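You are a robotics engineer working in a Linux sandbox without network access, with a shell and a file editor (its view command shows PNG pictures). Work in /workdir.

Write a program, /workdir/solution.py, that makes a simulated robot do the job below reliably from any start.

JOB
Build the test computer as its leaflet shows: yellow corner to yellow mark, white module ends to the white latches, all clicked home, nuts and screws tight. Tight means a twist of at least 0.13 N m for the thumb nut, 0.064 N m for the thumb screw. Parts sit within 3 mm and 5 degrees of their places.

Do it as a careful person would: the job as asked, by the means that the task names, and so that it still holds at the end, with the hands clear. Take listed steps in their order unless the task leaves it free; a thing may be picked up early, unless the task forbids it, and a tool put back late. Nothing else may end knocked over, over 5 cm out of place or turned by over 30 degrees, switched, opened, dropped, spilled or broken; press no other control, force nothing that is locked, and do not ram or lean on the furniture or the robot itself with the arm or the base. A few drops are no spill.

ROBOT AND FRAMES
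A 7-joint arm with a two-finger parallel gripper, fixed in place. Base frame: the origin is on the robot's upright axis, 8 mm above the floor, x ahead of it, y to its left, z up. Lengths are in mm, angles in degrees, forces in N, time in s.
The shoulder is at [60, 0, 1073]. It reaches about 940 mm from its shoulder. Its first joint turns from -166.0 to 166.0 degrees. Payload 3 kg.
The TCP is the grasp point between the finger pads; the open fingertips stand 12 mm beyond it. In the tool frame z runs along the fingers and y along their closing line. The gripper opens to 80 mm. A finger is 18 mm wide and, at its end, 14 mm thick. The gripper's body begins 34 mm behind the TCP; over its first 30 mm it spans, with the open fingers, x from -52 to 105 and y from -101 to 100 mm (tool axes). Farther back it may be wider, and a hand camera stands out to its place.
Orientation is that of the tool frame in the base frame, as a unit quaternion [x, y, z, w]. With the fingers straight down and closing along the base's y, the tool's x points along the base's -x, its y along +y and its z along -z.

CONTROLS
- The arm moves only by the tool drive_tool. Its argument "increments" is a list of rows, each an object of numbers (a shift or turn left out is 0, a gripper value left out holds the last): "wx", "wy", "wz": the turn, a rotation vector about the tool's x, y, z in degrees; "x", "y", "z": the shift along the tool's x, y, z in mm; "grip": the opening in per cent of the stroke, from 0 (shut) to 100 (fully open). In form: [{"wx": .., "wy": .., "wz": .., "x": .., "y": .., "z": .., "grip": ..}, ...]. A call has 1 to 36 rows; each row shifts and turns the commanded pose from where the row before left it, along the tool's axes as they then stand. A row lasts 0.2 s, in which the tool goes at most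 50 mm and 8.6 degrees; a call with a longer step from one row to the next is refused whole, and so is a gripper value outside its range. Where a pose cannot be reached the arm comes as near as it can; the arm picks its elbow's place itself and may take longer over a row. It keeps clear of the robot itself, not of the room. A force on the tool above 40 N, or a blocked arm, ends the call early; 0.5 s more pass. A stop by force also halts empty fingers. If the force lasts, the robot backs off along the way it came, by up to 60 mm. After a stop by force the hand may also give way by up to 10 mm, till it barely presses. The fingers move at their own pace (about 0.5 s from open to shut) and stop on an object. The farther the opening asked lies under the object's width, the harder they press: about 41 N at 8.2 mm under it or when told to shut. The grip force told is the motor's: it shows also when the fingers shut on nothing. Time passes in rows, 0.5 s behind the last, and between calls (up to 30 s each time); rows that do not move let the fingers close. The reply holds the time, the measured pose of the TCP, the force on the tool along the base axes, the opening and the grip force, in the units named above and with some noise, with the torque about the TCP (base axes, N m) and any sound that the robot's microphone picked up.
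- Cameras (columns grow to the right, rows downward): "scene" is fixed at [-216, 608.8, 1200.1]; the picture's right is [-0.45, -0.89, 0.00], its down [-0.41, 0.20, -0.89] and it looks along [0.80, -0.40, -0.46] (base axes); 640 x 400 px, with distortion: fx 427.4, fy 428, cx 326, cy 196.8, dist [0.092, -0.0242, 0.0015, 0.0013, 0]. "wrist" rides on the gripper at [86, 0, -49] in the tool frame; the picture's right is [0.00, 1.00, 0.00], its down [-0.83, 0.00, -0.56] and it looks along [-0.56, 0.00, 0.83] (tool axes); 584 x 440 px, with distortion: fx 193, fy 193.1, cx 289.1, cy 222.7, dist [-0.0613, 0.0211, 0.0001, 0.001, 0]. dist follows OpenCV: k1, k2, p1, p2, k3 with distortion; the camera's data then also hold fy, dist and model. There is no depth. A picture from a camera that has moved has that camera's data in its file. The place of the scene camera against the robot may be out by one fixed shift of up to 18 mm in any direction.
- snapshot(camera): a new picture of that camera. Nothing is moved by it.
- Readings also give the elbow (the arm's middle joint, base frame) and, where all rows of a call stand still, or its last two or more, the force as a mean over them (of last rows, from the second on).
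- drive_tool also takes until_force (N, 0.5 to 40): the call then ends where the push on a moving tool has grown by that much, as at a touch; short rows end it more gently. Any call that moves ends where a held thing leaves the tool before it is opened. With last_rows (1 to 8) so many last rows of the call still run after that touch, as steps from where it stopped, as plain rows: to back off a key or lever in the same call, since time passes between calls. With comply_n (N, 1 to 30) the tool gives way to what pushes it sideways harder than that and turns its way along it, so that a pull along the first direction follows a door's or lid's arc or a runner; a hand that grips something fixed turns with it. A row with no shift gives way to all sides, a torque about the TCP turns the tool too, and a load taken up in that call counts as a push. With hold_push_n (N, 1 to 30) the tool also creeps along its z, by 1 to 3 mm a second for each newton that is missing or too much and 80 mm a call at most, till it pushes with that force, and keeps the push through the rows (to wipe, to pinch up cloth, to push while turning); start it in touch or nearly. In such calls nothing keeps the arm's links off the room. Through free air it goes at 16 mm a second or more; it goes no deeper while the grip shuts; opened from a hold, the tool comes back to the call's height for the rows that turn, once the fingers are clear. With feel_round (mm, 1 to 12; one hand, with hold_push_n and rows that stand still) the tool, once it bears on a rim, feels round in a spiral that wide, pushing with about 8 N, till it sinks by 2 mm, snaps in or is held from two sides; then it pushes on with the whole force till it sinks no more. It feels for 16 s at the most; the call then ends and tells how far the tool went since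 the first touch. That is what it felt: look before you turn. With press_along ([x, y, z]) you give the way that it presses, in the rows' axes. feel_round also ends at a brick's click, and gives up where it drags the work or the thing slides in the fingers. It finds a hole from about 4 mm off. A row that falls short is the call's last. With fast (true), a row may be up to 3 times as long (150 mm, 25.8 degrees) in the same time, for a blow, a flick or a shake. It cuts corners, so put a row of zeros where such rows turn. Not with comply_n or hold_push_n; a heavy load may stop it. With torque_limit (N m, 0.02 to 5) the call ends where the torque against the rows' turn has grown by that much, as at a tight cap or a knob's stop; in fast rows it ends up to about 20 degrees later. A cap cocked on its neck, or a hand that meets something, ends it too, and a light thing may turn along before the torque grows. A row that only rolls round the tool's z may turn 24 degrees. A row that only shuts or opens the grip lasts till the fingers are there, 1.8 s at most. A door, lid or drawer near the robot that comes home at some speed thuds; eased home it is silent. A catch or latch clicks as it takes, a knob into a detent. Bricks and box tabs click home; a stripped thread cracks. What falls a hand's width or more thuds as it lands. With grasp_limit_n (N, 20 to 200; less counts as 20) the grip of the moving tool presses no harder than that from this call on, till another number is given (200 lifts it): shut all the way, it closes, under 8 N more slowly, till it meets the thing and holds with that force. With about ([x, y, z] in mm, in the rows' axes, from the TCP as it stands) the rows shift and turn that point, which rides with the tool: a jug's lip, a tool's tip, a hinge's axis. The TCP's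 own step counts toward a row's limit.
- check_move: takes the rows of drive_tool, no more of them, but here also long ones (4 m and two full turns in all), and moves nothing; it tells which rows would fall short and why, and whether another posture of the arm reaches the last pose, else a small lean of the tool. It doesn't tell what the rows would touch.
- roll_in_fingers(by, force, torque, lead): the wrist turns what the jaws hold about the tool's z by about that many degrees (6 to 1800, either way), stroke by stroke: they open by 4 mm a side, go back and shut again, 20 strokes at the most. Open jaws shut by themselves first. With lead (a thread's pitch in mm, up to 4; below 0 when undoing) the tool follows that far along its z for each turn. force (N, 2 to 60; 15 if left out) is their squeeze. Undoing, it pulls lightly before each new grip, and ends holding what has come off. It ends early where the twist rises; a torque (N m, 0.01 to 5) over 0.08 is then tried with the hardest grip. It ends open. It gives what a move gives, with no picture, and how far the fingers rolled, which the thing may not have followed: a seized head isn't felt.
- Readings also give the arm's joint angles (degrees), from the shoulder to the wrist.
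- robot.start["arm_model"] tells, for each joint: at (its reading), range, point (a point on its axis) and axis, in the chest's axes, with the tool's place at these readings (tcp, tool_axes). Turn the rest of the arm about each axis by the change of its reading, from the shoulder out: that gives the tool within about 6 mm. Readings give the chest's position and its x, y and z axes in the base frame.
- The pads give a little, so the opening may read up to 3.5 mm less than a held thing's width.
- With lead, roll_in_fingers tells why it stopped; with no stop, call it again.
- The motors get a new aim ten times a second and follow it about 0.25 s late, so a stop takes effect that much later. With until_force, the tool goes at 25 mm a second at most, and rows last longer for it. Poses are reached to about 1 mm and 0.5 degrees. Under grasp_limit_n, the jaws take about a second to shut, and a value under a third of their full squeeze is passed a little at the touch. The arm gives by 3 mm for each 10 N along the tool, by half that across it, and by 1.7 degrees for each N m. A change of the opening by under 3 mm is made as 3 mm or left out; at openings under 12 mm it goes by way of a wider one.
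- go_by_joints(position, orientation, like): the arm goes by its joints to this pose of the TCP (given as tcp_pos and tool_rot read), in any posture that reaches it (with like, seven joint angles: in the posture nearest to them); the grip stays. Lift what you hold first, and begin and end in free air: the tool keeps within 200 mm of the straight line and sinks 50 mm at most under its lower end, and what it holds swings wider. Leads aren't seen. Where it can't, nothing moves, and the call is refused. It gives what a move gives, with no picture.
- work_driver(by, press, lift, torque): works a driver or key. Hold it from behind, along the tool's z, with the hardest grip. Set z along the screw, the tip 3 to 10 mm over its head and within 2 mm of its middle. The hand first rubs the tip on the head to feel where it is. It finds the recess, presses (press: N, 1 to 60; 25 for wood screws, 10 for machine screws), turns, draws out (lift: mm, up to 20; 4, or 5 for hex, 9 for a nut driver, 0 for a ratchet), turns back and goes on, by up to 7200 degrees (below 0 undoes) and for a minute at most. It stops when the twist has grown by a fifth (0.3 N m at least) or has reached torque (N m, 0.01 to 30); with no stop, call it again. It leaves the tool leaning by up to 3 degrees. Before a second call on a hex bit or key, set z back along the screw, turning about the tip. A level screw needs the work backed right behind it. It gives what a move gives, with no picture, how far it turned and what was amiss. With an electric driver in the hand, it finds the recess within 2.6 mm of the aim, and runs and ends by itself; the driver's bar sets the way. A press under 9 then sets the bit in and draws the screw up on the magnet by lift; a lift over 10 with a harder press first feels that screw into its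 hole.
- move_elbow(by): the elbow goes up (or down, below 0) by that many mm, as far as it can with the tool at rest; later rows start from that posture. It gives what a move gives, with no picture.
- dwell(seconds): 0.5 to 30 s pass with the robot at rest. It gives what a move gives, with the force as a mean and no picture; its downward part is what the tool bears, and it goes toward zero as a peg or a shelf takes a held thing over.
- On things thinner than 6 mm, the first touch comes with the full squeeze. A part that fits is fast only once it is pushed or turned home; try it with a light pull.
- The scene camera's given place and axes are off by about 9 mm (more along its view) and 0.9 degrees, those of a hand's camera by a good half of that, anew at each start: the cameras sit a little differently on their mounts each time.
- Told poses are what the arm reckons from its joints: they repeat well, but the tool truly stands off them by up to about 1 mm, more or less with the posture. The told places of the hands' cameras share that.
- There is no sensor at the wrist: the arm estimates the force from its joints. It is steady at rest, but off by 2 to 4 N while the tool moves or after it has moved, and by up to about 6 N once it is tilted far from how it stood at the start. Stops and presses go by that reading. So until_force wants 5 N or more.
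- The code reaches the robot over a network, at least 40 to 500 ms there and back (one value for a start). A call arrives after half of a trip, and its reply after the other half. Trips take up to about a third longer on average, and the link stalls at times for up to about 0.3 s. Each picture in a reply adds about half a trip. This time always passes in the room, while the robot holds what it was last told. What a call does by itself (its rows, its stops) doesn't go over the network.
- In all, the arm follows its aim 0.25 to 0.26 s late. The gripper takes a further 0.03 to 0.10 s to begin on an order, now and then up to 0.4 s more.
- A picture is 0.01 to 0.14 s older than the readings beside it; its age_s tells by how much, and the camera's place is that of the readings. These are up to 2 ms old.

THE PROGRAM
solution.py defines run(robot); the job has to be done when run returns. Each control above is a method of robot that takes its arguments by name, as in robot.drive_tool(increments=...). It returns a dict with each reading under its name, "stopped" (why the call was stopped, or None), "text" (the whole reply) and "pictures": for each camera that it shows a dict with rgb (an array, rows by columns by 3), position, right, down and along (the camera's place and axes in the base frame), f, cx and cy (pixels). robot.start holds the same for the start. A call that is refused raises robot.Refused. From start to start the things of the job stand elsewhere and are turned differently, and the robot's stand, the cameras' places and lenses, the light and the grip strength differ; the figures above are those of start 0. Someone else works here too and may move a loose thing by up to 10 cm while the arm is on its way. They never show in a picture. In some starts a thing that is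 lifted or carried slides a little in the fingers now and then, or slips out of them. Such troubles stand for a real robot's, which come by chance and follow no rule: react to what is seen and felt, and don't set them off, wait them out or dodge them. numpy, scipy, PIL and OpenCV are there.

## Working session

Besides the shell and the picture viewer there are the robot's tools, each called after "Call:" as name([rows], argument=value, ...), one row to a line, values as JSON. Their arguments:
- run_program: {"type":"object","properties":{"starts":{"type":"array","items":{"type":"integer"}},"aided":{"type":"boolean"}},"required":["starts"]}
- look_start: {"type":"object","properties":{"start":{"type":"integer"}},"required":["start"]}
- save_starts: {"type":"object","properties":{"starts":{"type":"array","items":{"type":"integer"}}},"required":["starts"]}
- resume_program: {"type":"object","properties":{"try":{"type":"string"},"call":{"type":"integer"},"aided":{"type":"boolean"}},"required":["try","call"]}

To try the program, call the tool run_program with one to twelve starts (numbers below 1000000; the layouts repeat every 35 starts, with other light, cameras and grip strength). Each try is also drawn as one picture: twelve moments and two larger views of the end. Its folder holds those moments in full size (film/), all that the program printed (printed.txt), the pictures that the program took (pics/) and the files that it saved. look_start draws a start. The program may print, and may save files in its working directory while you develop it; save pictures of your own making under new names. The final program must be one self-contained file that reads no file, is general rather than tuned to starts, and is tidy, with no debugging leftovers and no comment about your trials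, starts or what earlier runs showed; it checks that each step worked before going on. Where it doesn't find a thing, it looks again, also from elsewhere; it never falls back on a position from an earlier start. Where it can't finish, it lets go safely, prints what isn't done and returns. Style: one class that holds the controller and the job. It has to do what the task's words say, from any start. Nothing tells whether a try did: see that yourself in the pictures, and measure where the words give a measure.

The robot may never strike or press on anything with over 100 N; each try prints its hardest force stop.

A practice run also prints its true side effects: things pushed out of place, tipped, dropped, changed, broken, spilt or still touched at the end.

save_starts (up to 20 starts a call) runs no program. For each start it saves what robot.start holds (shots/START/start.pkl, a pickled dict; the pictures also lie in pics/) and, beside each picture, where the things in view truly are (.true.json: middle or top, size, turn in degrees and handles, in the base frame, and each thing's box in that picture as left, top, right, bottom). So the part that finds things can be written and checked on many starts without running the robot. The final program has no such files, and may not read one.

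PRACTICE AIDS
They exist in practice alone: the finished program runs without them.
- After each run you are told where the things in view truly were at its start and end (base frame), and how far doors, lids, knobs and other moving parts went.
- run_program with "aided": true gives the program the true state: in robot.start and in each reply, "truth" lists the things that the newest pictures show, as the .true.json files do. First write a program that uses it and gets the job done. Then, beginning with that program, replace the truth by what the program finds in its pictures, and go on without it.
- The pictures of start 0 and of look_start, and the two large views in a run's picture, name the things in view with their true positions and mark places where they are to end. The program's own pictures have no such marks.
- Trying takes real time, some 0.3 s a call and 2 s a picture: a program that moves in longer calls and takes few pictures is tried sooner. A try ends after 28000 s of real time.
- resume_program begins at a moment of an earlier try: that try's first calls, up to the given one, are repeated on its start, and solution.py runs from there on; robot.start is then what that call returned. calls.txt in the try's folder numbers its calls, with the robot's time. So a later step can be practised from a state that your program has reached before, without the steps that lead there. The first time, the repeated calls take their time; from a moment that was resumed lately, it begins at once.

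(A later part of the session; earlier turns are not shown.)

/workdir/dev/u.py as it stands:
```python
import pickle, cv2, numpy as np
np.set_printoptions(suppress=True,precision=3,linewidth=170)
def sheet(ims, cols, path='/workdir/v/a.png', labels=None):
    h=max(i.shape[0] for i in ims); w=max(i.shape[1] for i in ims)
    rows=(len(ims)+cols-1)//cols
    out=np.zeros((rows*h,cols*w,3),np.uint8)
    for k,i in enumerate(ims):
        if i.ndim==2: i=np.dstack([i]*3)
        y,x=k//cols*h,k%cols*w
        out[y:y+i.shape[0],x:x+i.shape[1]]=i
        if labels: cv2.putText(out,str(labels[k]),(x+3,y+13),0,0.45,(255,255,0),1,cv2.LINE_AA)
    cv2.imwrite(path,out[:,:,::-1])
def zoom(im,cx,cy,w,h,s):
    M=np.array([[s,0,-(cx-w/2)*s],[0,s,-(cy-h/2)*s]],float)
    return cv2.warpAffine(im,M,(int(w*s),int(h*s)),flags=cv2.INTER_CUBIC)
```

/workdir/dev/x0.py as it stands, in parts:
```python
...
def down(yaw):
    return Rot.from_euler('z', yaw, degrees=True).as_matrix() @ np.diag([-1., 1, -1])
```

View /workdir/v/a.png

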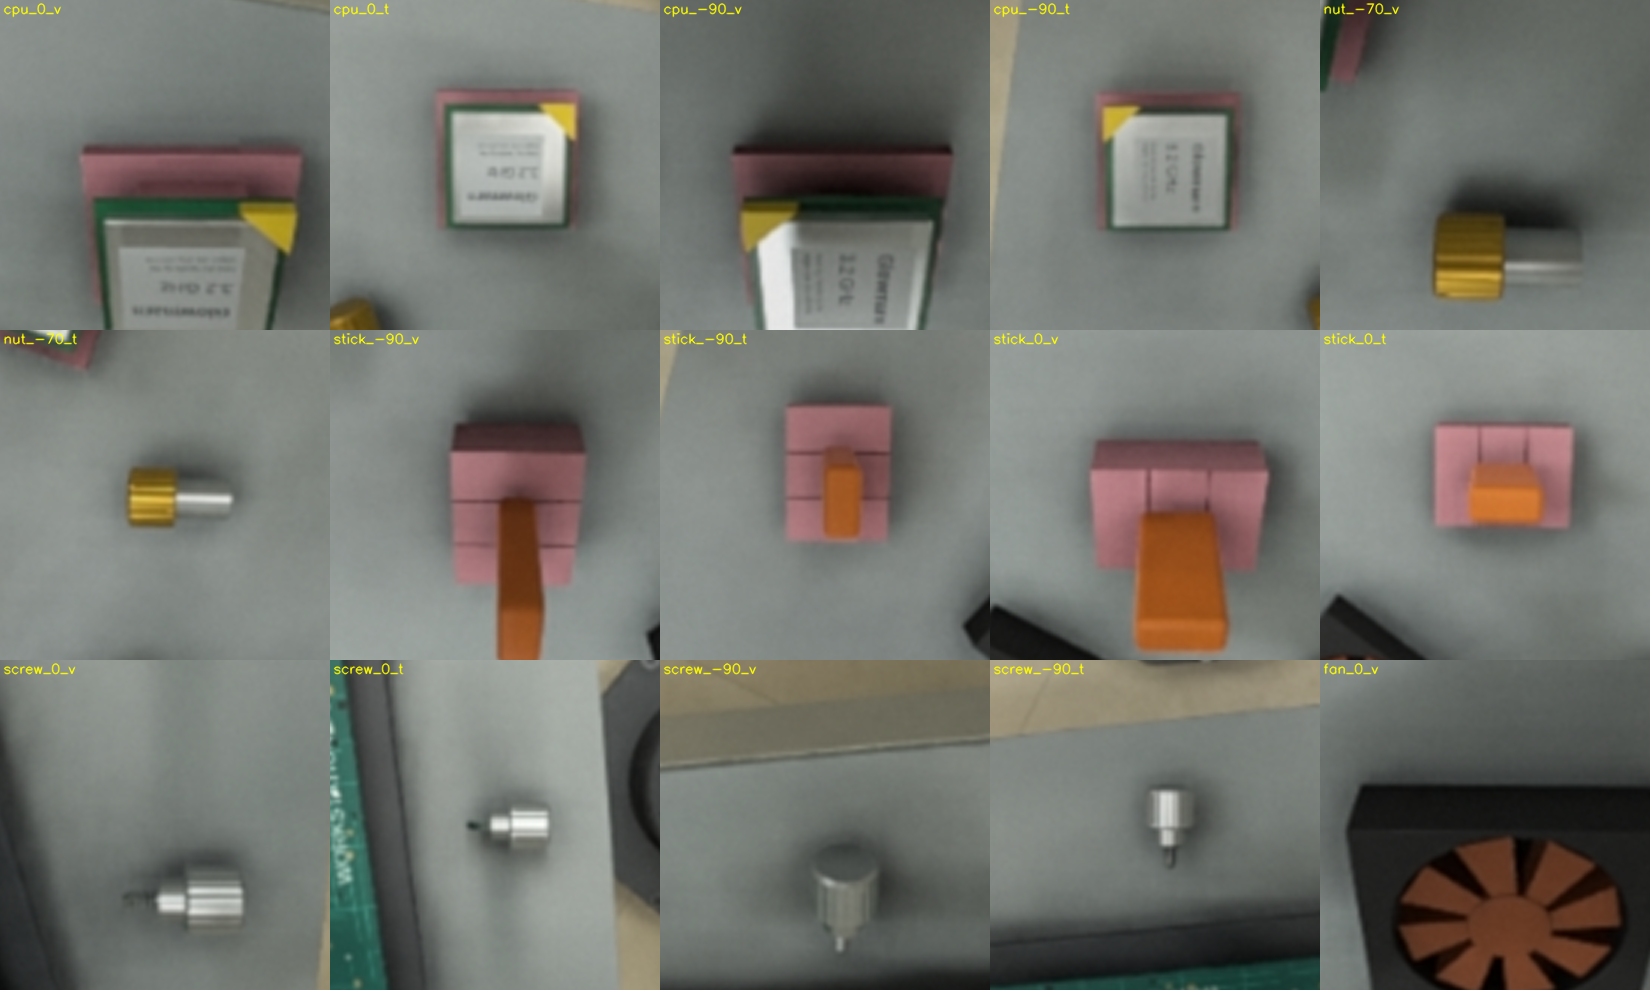

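View /workdir/v/b.png

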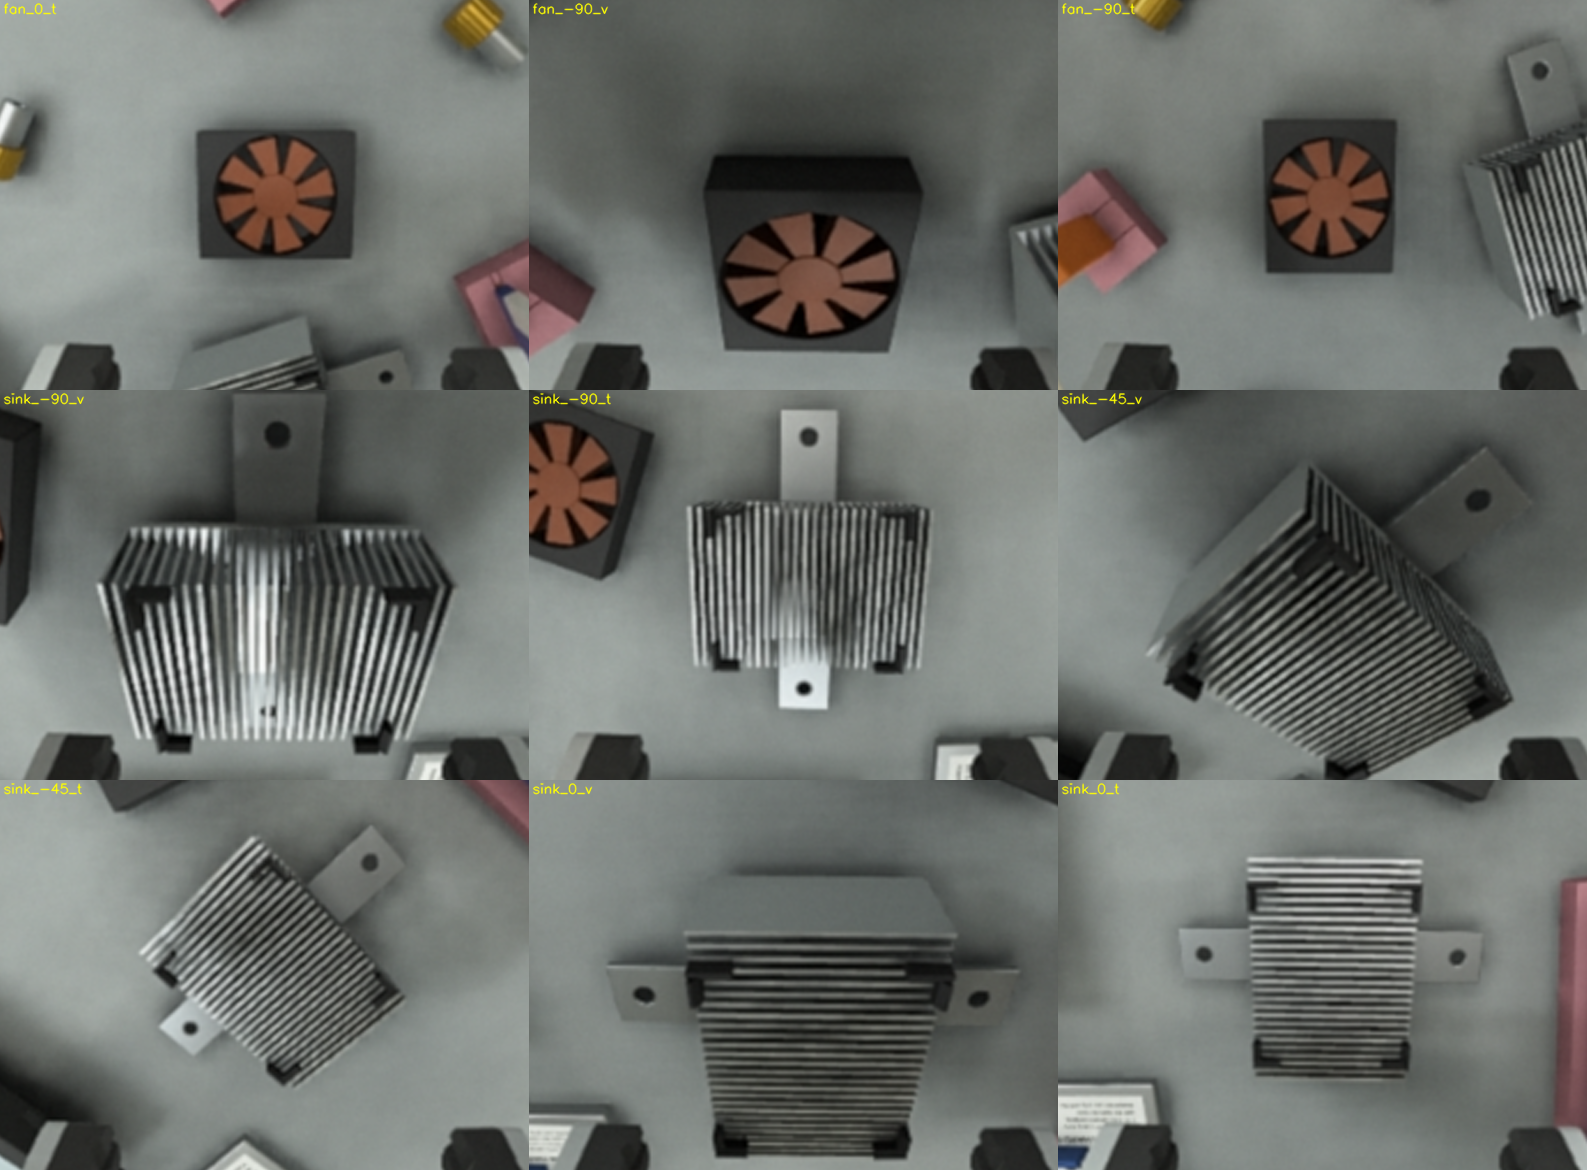

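View /workdir/v/c.png

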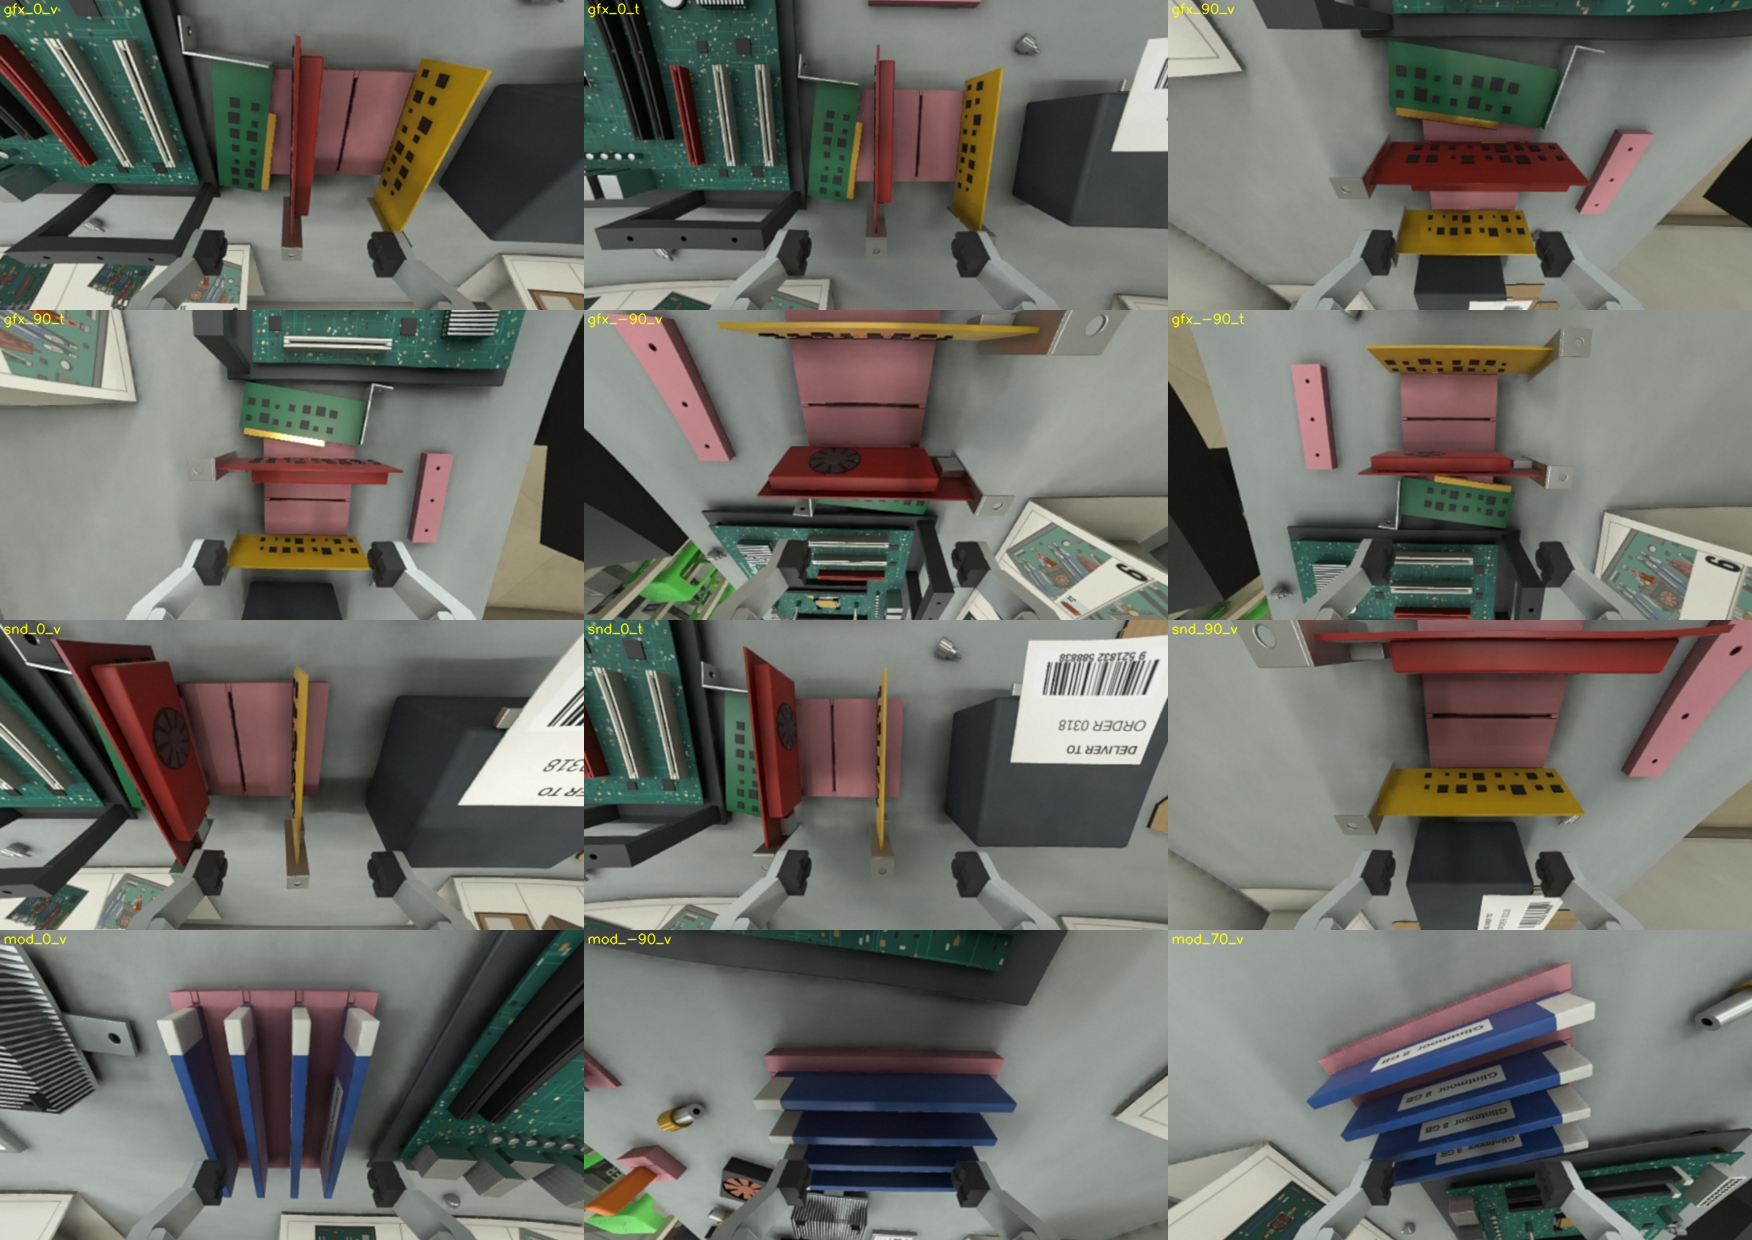

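```bash
cd /workdir; mkdir -p src; cat > src/a_geom.py <<'EOF'
"""Builds the test computer: processor, heat sink, nuts, fan, modules, cards, screws, boot stick.

Lengths are in mm, angles in degrees unless a name says otherwise. A pose is a 4 x 4 matrix.
"""
import itertools
from types import SimpleNamespace as Record

import cv2
import numpy as np
from scipy import ndimage
from scipy.spatial.transform import Rotation

cv2.setNumThreads(1)


# ---------------------------------------------------------------- poses

X, Y, Z = np.eye(3)


def pose(rotation=None, position=(0, 0, 0)):
    out = np.eye(4)
    if rotation is not None:
        out[:3, :3] = rotation
    out[:3, 3] = position
    return out


def shift(x=0.0, y=0.0, z=0.0):
    return pose(None, (x, y, z))


def turn(axis, degrees):
    return pose(cv2.Rodrigues(np.radians(float(degrees)) * np.asarray(axis, float))[0])


def inverse(frame):
    return pose(frame[:3, :3].T, -frame[:3, :3].T @ frame[:3, 3])


def carry(frame, points):
    return np.asarray(points, float) @ frame[:3, :3].T + frame[:3, 3]


def nudge(step):
    """The pose for a shift (first three values) and a rotation vector in radians (last three)."""
    return pose(cv2.Rodrigues(np.array(step[3:], float))[0], step[:3])


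def step_of(frame):
    return np.r_[frame[:3, 3], Rotation.from_matrix(frame[:3, :3]).as_rotvec()]


def apart(first, second):
    """Distance and angle between two poses."""
    cosine = (np.sum(first[:3, :3] * second[:3, :3]) - 1) / 2
    return norm(first[:3, 3] - second[:3, 3]), np.degrees(np.arccos(np.clip(cosine, -1, 1)))


def between(first, second, share):
    spin = step_of(inverse(first) @ second)[3:]
    return pose(first[:3, :3] @ cv2.Rodrigues(spin * share)[0],
                first[:3, 3] + share * (second[:3, 3] - first[:3, 3]))


def norm(vectors):
    return np.sqrt(np.sum(np.square(vectors), axis=-1))


def unit(vectors):
    return vectors / np.maximum(norm(vectors), 1e-9)[..., None]


def heading(vector):
    return np.degrees(np.arctan2(vector[1], vector[0]))


def axes_from(z, x):
    """The rotation with this z axis whose x axis is nearest to x."""
    z = unit(np.asarray(z, float))
    y = unit(np.cross(z, x))
    return np.column_stack([np.cross(y, z), y, z])


# ---------------------------------------------------------------- cameras

def make_view(picture):
    axes = np.column_stack([picture[name] for name in ("right", "down", "along")])
    told = pose(Rotation.from_matrix(axes).as_matrix(), picture["position"])
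    return Record(rgb=np.asarray(picture["rgb"], np.uint8), told=told, eye=told,
                  focal=np.array([picture["f"], picture.get("fy", picture["f"])]),
                  centre=np.array([picture["cx"], picture["cy"]]),
                  lens=np.array(picture.get("dist", np.zeros(5)), float))


def distort(lens, flat):
    x, y = flat[..., 0], flat[..., 1]
    r2 = np.minimum(x * x + y * y, 4.0)
    gain = 1 + r2 * (lens[0] + r2 * (lens[1] + r2 * lens[4]))
    return np.stack([x * gain + 2 * lens[2] * x * y + lens[3] * (r2 + 2 * x * x),
                     y * gain + 2 * lens[3] * x * y + lens[2] * (r2 + 2 * y * y)], axis=-1)


def to_pixels(view, local):
    """Pixels of points that are given in the camera's frame."""
    depth = np.maximum(local[..., 2:], 1.0)
    pixels = distort(view.lens, np.clip(local[..., :2] / depth, -9, 9)) * view.focal + view.centre
    return np.where(depth > 1.0, pixels, -999.0)


def project(view, points):
    return to_pixels(view, carry(inverse(view.eye), points))


def rays(view, pixels):
    wanted = (np.asarray(pixels, float) - view.centre) / view.focal
    flat = wanted.copy()
    for _ in range(12):
        flat += 0.8 * (wanted - distort(view.lens, flat))
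    return unit(np.concatenate([flat, np.ones_like(flat[..., :1])], axis=-1)) @ view.eye[:3, :3].T


def on_level(view, pixels, height):
    way, eye = rays(view, pixels), view.eye[:3, 3]
    return eye + way * ((height - eye[2]) / np.minimum(way[..., 2:], -1e-3))


def sample(image, pixels):
    """Bilinear look-up of an image at an array of pixels; zero outside the image."""
    flat = np.asarray(pixels, np.float32).reshape(-1, 2)
    padded = np.zeros((len(flat) // 1024 + 1, 1024, 2), np.float32)
    padded.reshape(-1, 2)[:len(flat)] = flat
    values = cv2.remap(image, padded, None, cv2.INTER_LINEAR)
    values = values.reshape((-1,) + image.shape[2:])[:len(flat)]
    return values.reshape(np.shape(pixels)[:-1] + image.shape[2:])


EOF
cat > dev/ba.py <<'EOF'
import sys; sys.path[:0]=['/workdir/dev','/workdir/src']
from u import *
from a_geom import *
from scipy.optimize import least_squares
def ortho(v, F, xr, yr, res, img=None, cubic=False):
    xs=np.arange(xr[0],xr[1],res); ys=np.arange(yr[1],yr[0],-res)
    P=np.stack(list(np.meshgrid(xs,ys))+[np.zeros((len(ys),len(xs)))],-1)
    px=project(v,carry(F,P)).astype(np.float32)
    return cv2.remap(v.rgb if img is None else img,px,None,cv2.INTER_CUBIC if cubic else cv2.INTER_LINEAR)
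def teal(rgb):
    f=cv2.GaussianBlur(rgb,(0,0),1).astype(float)+5
    return (f[...,1]>1.35*f[...,0])&(f[...,2]>1.2*f[...,0])&(f[...,1]>0.95*f[...,2])
def ba(views, B, sp=0.3, sr=0.04, verbose=True):
    n=len(views); x=np.zeros(7+6*n); res=0.6
    def setp(x):
        E=nudge(x[:6])
        for i,v in enumerate(views): v.eye=v.told@E@nudge(x[7+6*i:13+6*i])
        return B@shift(0,0,x[6])
    for it in range(6):
        F=setp(x); O=[];M=[]
        for v in views:
            o=ortho(v,F,(-170,170),(-150,150),res,cubic=True); g=o.astype(np.float32).mean(2)
            m=cv2.blur(teal(o).astype(np.float32),(21,21))>(0.85 if it>1 else 0.4)
            s=(4,2,1.3,1.2,1.2,1.2)[it]
            g=np.log(cv2.GaussianBlur(g,(0,0),s)+10); g=g-cv2.GaussianBlur(g,(0,0),s*3)
            g=g/np.sqrt(cv2.GaussianBlur(g*g,(0,0),s*6)+1e-4)
            O.append(np.clip(128+35*g,0,255).astype(np.uint8)); M.append(m)
        ref=int(np.argmax([m.sum() for m in M]))
        p=cv2.goodFeaturesToTrack(O[ref],400,0.05,10,mask=M[ref].astype(np.uint8),blockSize=7)
        PX=[];OK=[]
        for v,o,m in zip(views,O,M):
            kw=dict(winSize=(41,41) if it<2 else (17,17),maxLevel=(3,1,0,0,0,0)[it])
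            q,st,_=cv2.calcOpticalFlowPyrLK(O[ref],o,p,None,**kw); b,st2,er=cv2.calcOpticalFlowPyrLK(o,O[ref],q,None,**kw)
            q=q[:,0]; ok=(st[:,0]>0)&(st2[:,0]>0)&(norm(b-p)[:,0]<0.5)&(sample(m.astype(np.float32),q)>0.9)&(er[:,0]<16)
            W=carry(F,np.c_[-170+q[:,0]*res,150-q[:,1]*res,0*q[:,0]])
            PX.append(unit(carry(inverse(v.eye),W))); OK.append(ok)
        PX=np.array(PX);OK=np.array(OK)
        def f(x):
            F=setp(x); z=F[2,3]
            eyes=np.array([v.eye for v in views])
            d=np.einsum('vij,vnj->vni',eyes[:,:3,:3],PX); t=(z-eyes[:,2,3])[:,None]/d[...,2]
            P=eyes[:,None,:3,3]+d*t[...,None]
            w=OK*(d[...,2]/t)**2+1e-12
            m=(P*w[...,None]).sum(0)/w.sum(0)[:,None]
            r=(P-m); r=r-d*(r*d).sum(-1,keepdims=True); r=r*(193/t)[...,None]
            pv=x[7:].reshape(n,6)
            return np.r_[r[OK].ravel()/0.15, (pv/np.r_[[sp]*3,[np.radians(sr)]*3]).ravel()*(1 if it>2 else 30), x[:6]/[9,9,9,.02,.02,.02]]
        s=least_squares(f,x,loss='soft_l1',f_scale=(5,2,1,1,1,1)[it],x_scale='jac',max_nfev=15); x=s.x
        if verbose: print(it,OK.sum(1),'E',x[:3],np.degrees(x[3:6]),'z',B[2,3]+x[6],'med px',np.median(np.abs(s.fun[:OK.sum()*3]))*0.15)
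    if verbose: print(x[7:].reshape(n,6)*[1,1,1,57.3,57.3,57.3])
    return nudge(x[:6]), setp(x)
def load(run):
    return {t:make_view(r['pictures']['wrist']) for t,r in pickle.load(open(f'/workdir/runs/{run}/shots.pkl','rb')) if 'wrist' in r['pictures']}
if __name__=='__main__':
    V=load('005_start2'); vs=[v for t,v in V.items() if t[:3] in('cal','top')]
    E,F=ba(vs,shift(461,284,760)@turn(Z,-47))
    pickle.dump((V,E,F),open('/workdir/dev/s2.pkl','wb'))
    V=load('006_start4'); vs=[v for t,v in V.items() if t[:3] in('cal','a')]
    E,F=ba(vs,shift(270,480,757)@turn(Z,-8))
    for t,v in V.items():
        if t[:3] not in('cal','a'): v.eye=v.told@E
    pickle.dump((V,E,F),open('/workdir/dev/s4.pkl','wb'))
    sheet([ortho(v,F,(-200,200),(-170,170),1) for v in vs],4)
EOF
time python3 dev/ba.py
```

```text
0 [359 204 127 177 114 205 132 266  75 120  65  73 106 188 109] E [ 0.012  3.409 -6.671] [0.093 0.076 0.014] z 768.8334128432614 med px 0.28494742915663485
1 [400 234 176 241 170 239 175 342 138 171 107 107 161 232 164] E [ 0.682  3.134 -7.093] [-0.085 -0.099  0.035] z 768.314892163061 med px 0.06607163437996795
2 [380 300 267 284 242 296 268 339 200 214 164 162 217 289 266] E [ 0.707  3.054 -7.049] [-0.11  -0.106  0.036] z 768.1585809092949 med px 0.03746078088093956
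3 [389 309 276 286 258 308 279 346 207 223 173 173 226 296 272] E [ 0.776  3.026 -7.436] [-0.113 -0.103  0.034] z 768.5246112063094 med px 0.03184337406160806
4 [385 304 270 280 251 292 273 338 201 217 166 170 224 300 271] E [ 0.792  3.013 -7.459] [-0.115 -0.106  0.035] z 768.5388511629158 med px 0.03208335828626803
5 [390 306 269 280 249 297 272 341 204 222 165 167 223 300 273] E [ 0.795  3.016 -7.456] [-0.113 -0.106  0.032] z 768.5420538875641 med px 0.031999323823387084
[[-0.069  0.011  0.389  0.01   0.036  0.017]
 [-0.049  0.005  0.023 -0.084  0.063 -0.013]
 [ 0.024 -0.162  0.015 -0.153 -0.008 -0.011]
 [ 0.     0.068  0.012 -0.068 -0.03  -0.066]
 [ 0.075 -0.263  0.107 -0.131 -0.029  0.01 ]
 [-0.287  0.063 -0.017 -0.027 -0.015  0.002]
 [-0.165  0.04  -0.127 -0.001 -0.03  -0.014]
 [ 0.042  0.05  -0.001 -0.02   0.019  0.031]
 [-0.12   0.025 -0.011  0.05  -0.01  -0.012]
 [ 0.163 -0.07   0.121  0.038  0.013 -0.005]
 [ 0.003 -0.015 -0.016  0.04   0.005  0.011]
 [ 0.028  0.018 -0.016  0.026  0.004  0.023]
 [ 0.011  0.13  -0.049  0.039  0.01   0.007]
 [ 0.152 -0.064 -0.113  0.025  0.01  -0.011]
 [ 0.131  0.098 -0.217  0.024 -0.013  0.007]]
0 [195 245 169  46 148 129  73 294] E [-4.013 -4.391 -4.055] [-0.659 -0.264  0.014] z 768.3544635003669 med px 0.19345207141695903
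1 [399 357 217 162 217 217 165 254] E [-4.314 -4.488 -6.599] [-0.897 -0.124 -0.4  ] z 767.8687833929482 med px 0.060045466296306485
2 [317 261 216 173 207 213 189 229] E [-6.494 -4.271 -6.645] [-0.903  0.637 -1.621] z 767.9200721651299 med px 0.0436085102569975
3 [338 266 226 176 216 216 191 236] E [-3.812 -5.757 -4.298] [-0.872 -0.253 -0.308] z 764.960020449536 med px 0.038215282672562446
4 [321 251 217 171 201 216 176 226] E [-3.865 -5.609 -4.488] [-0.869 -0.234 -0.332] z 765.1711264870521 med px 0.038464736514535657
5 [326 251 217 169 201 213 175 222] E [-3.991 -5.65  -4.441] [-0.873 -0.19  -0.393] z 765.1306666322807 med px 0.03869255488642765
[[-0.103 -0.111 -0.059 -0.068  0.111 -0.031]
 [ 0.145 -0.058  0.052 -0.007  0.011  0.016]
 [-0.082 -0.207  0.247 -0.074 -0.017 -0.051]
 [-0.215 -0.124 -0.016 -0.003 -0.049 -0.062]
 [ 0.21   0.186  0.084 -0.004 -0.06   0.019]
 [ 0.071  0.102 -0.097  0.064  0.06   0.049]
 [ 0.021  0.468 -0.073  0.184 -0.012  0.069]
 [-0.046 -0.068 -0.095  0.011  0.011 -0.009]]
real	0m20.914s
user	0m32.171s
sys	0m1.074s
```

View /workdir/v/a.png

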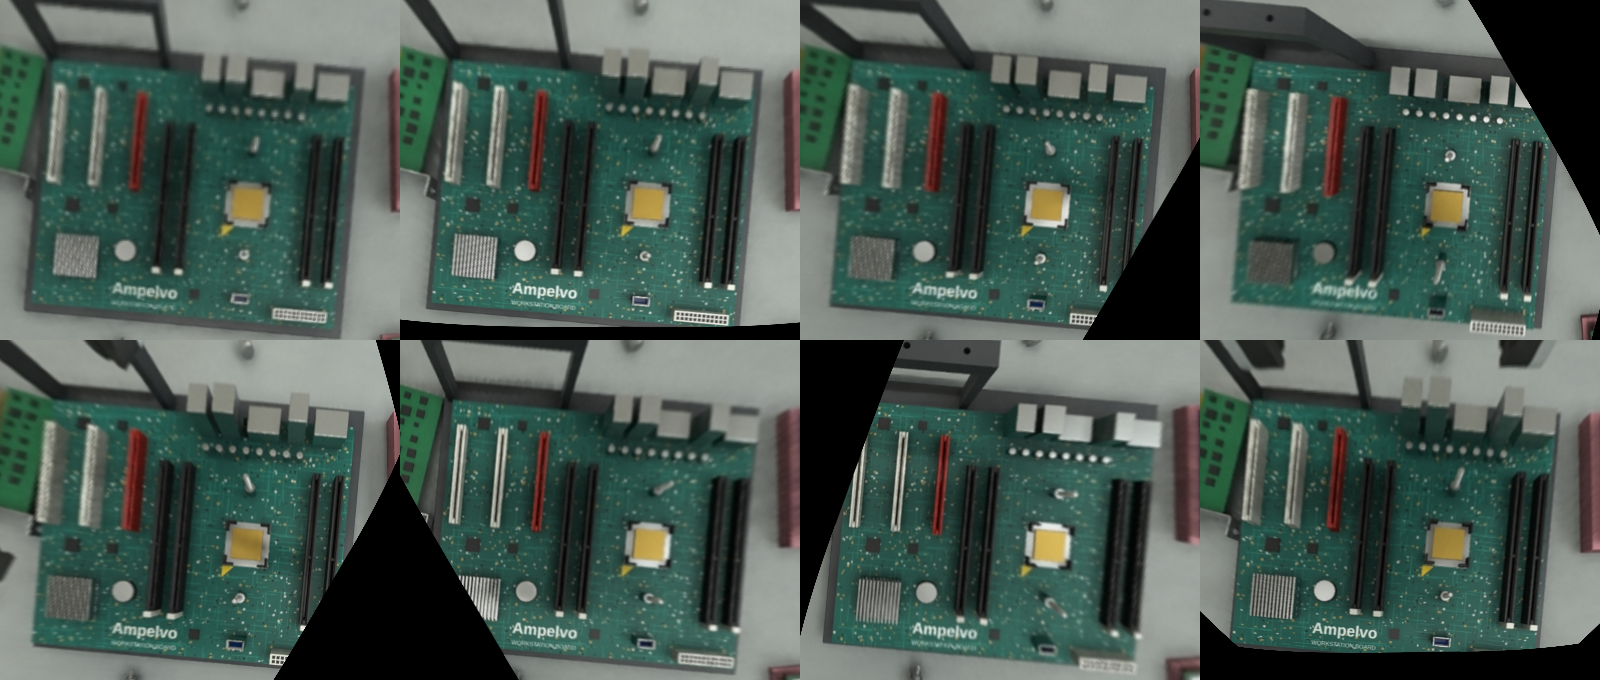

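```bash
cd /workdir; cat >> dev/u.py <<'EOF'
def grid_ortho(v,F,xr,yr,res,step=10,gain=1.0,lines=True):
    from a_geom import project,carry
    xs=np.arange(xr[0],xr[1],res); ys=np.arange(yr[1],yr[0],-res)
    P=np.stack(list(np.meshgrid(xs,ys))+[np.zeros((len(ys),len(xs)))],-1)
    o=cv2.remap(v.rgb,project(v,carry(F,P)).astype(np.float32),None,cv2.INTER_CUBIC)
    o=(255*(o/255.)**(1/gain)).astype(np.uint8); g=o.copy()
    for x in np.arange(np.ceil(xr[0]/step)*step,xr[1],step):
        c=int(round((x-xr[0])/res)); cv2.line(g,(c,0),(c,o.shape[0] if lines else 8),(255,255,0),1)
    for y in np.arange(np.ceil(yr[0]/step)*step,yr[1],step):
        c=int(round((yr[1]-y)/res)); cv2.line(g,(0,c),(o.shape[1] if lines else 8,c),(255,255,0),1)
    o=cv2.addWeighted(o,0.72,g,0.28,0)
    for x in np.arange(np.ceil(xr[0]/step)*step,xr[1],step):
        cv2.putText(o,'%d'%x,(int((x-xr[0])/res)-8,o.shape[0]-4),0,0.33,(255,255,0),1,cv2.LINE_AA)
    for y in np.arange(np.ceil(yr[0]/step)*step,yr[1],step):
        cv2.putText(o,'%d'%y,(1,int((yr[1]-y)/res)+3),0,0.33,(255,255,0),1,cv2.LINE_AA)
    return o
EOF
python3 -c "
import sys; sys.path[:0]=['dev','src']
from ba import *
V,E,F=pickle.load(open('dev/s2.pkl','rb'))
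sheet([grid_ortho(V['top5'],F,(-175,175),(-150,150),0.22,gain=1.4)],1)
"
```

```text
(no output)
```

View /workdir/v/a.png

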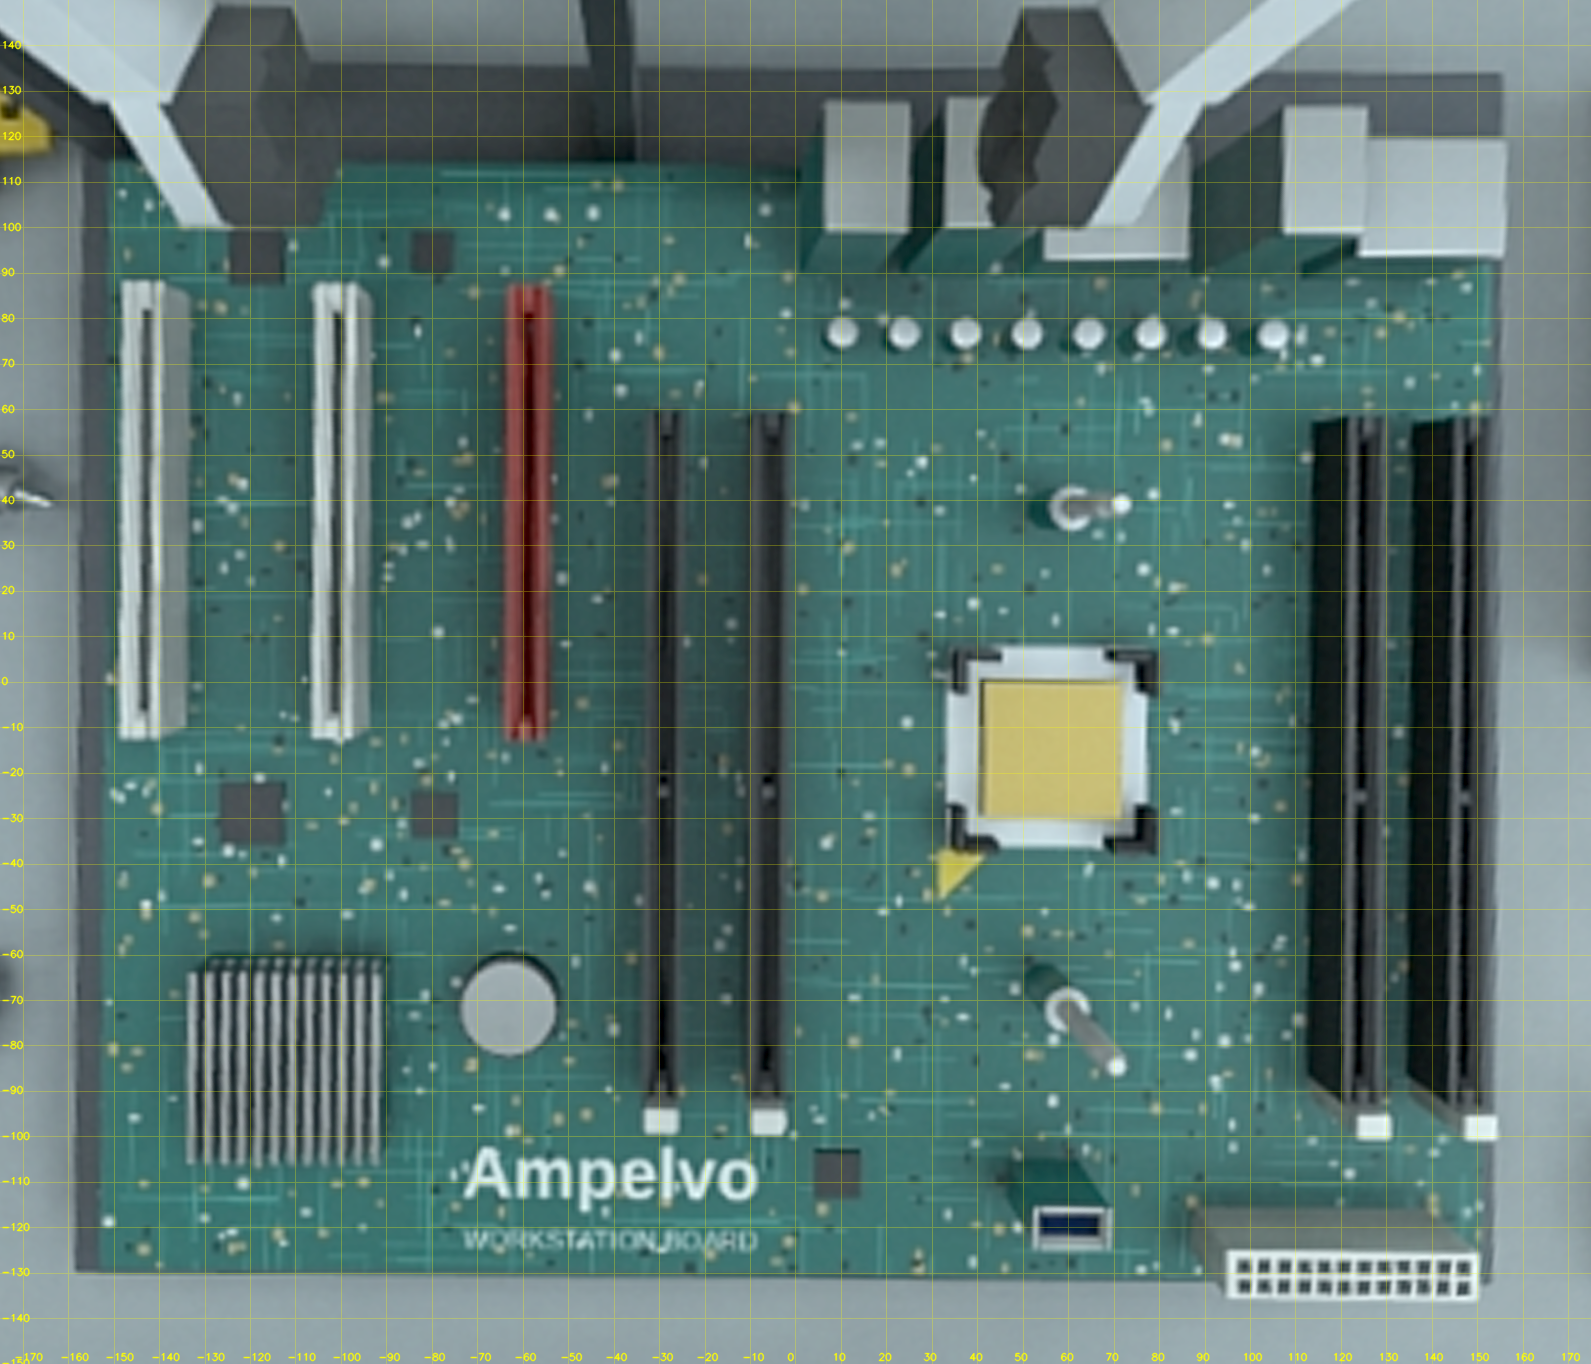

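```bash
cd /workdir
python3 -c "
import sys; sys.path[:0]=['dev','src']
from ba import *
import json
# colours of known parts over all starts (scene + wrist)
from collections import defaultdict
D=defaultdict(list)
for i in list(range(38))+[70,71]:
  s=pickle.load(open(f'shots/{i}/start.pkl','rb'))
  for c in ['wrist']:
    im=s['pictures'][c]['rgb']; f=im.astype(np.float32)/255
    hsv=cv2.cvtColor(f,cv2.COLOR_RGB2HSV)
    m=(hsv[...,1]<0.25)&(hsv[...,2]>0.3); m[300:]=0
    g=cv2.cvtColor(im,cv2.COLOR_RGB2GRAY).astype(np.float32)
    print(i,np.median(im[m],0), 'noise',round(float(np.median(np.abs(g-cv2.blur(g,(5,5))))*1.48),2), end=' | ')
ims=[pickle.load(open(f'shots/{i}/start.pkl','rb'))['pictures']['wrist']['rgb'] for i in (1,6,8,12,16,17,19,21,26,28,29,34)]
sheet(ims,3)
"
```

```text
0 [186. 186. 166.] noise 2.07 | 1 [137. 142. 142.] noise 1.84 | 2 [120. 135. 136.] noise 1.36 | 3 [147. 147. 147.] noise 1.84 | 4 [141. 144. 137.] noise 1.42 | 5 [182. 179. 162.] noise 1.6 | 6 [172. 173. 162.] noise 2.01 | 7 [174. 178. 161.] noise 1.3 | 8 [138. 141. 131.] noise 2.66 | 9 [218. 213. 188.] noise 2.01 | 10 [146. 144. 131.] noise 1.42 | 11 [157. 157. 144.] noise 1.66 | 12 [171. 166. 150.] noise 2.01 | 13 [172. 173. 166.] noise 2.72 | 14 [150. 149. 140.] noise 1.78 | 15 [169. 178. 167.] noise 1.84 | 16 [152. 147. 137.] noise 1.54 | 17 [137. 142. 130.] noise 1.48 | 18 [139. 146. 142.] noise 3.02 | 19 [156. 158. 143.] noise 2.9 | 20 [191. 187. 171.] noise 3.08 | 21 [150. 155. 155.] noise 2.31 | 22 [158. 154. 149.] noise 1.42 | 23 [184. 181. 171.] noise 3.26 | 24 [132. 135. 125.] noise 2.01 | 25 [165. 167. 160.] noise 1.84 | 26 [167. 166. 155.] noise 2.9 | 27 [180. 188. 179.] noise 1.6 | 28 [191. 196. 182.] noise 2.6 | 29 [158. 154. 134.] noise 2.49 | 30 [166. 173. 168.] noise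 2.19 | 31 [175. 169. 158.] noise 2.19 | 32 [134. 136. 125.] noise 3.61 | 33 [205. 196. 171.] noise 2.84 | 34 [139. 137. 126.] noise 1.54 | 35 [173. 164. 147.] noise 2.31 | 36 [194. 189. 173.] noise 1.89 | 37 [169. 175. 166.] noise 1.54 | 70 [155. 157. 146.] noise 1.89 | 71 [162. 161. 146.] noise 1.84 | 
```

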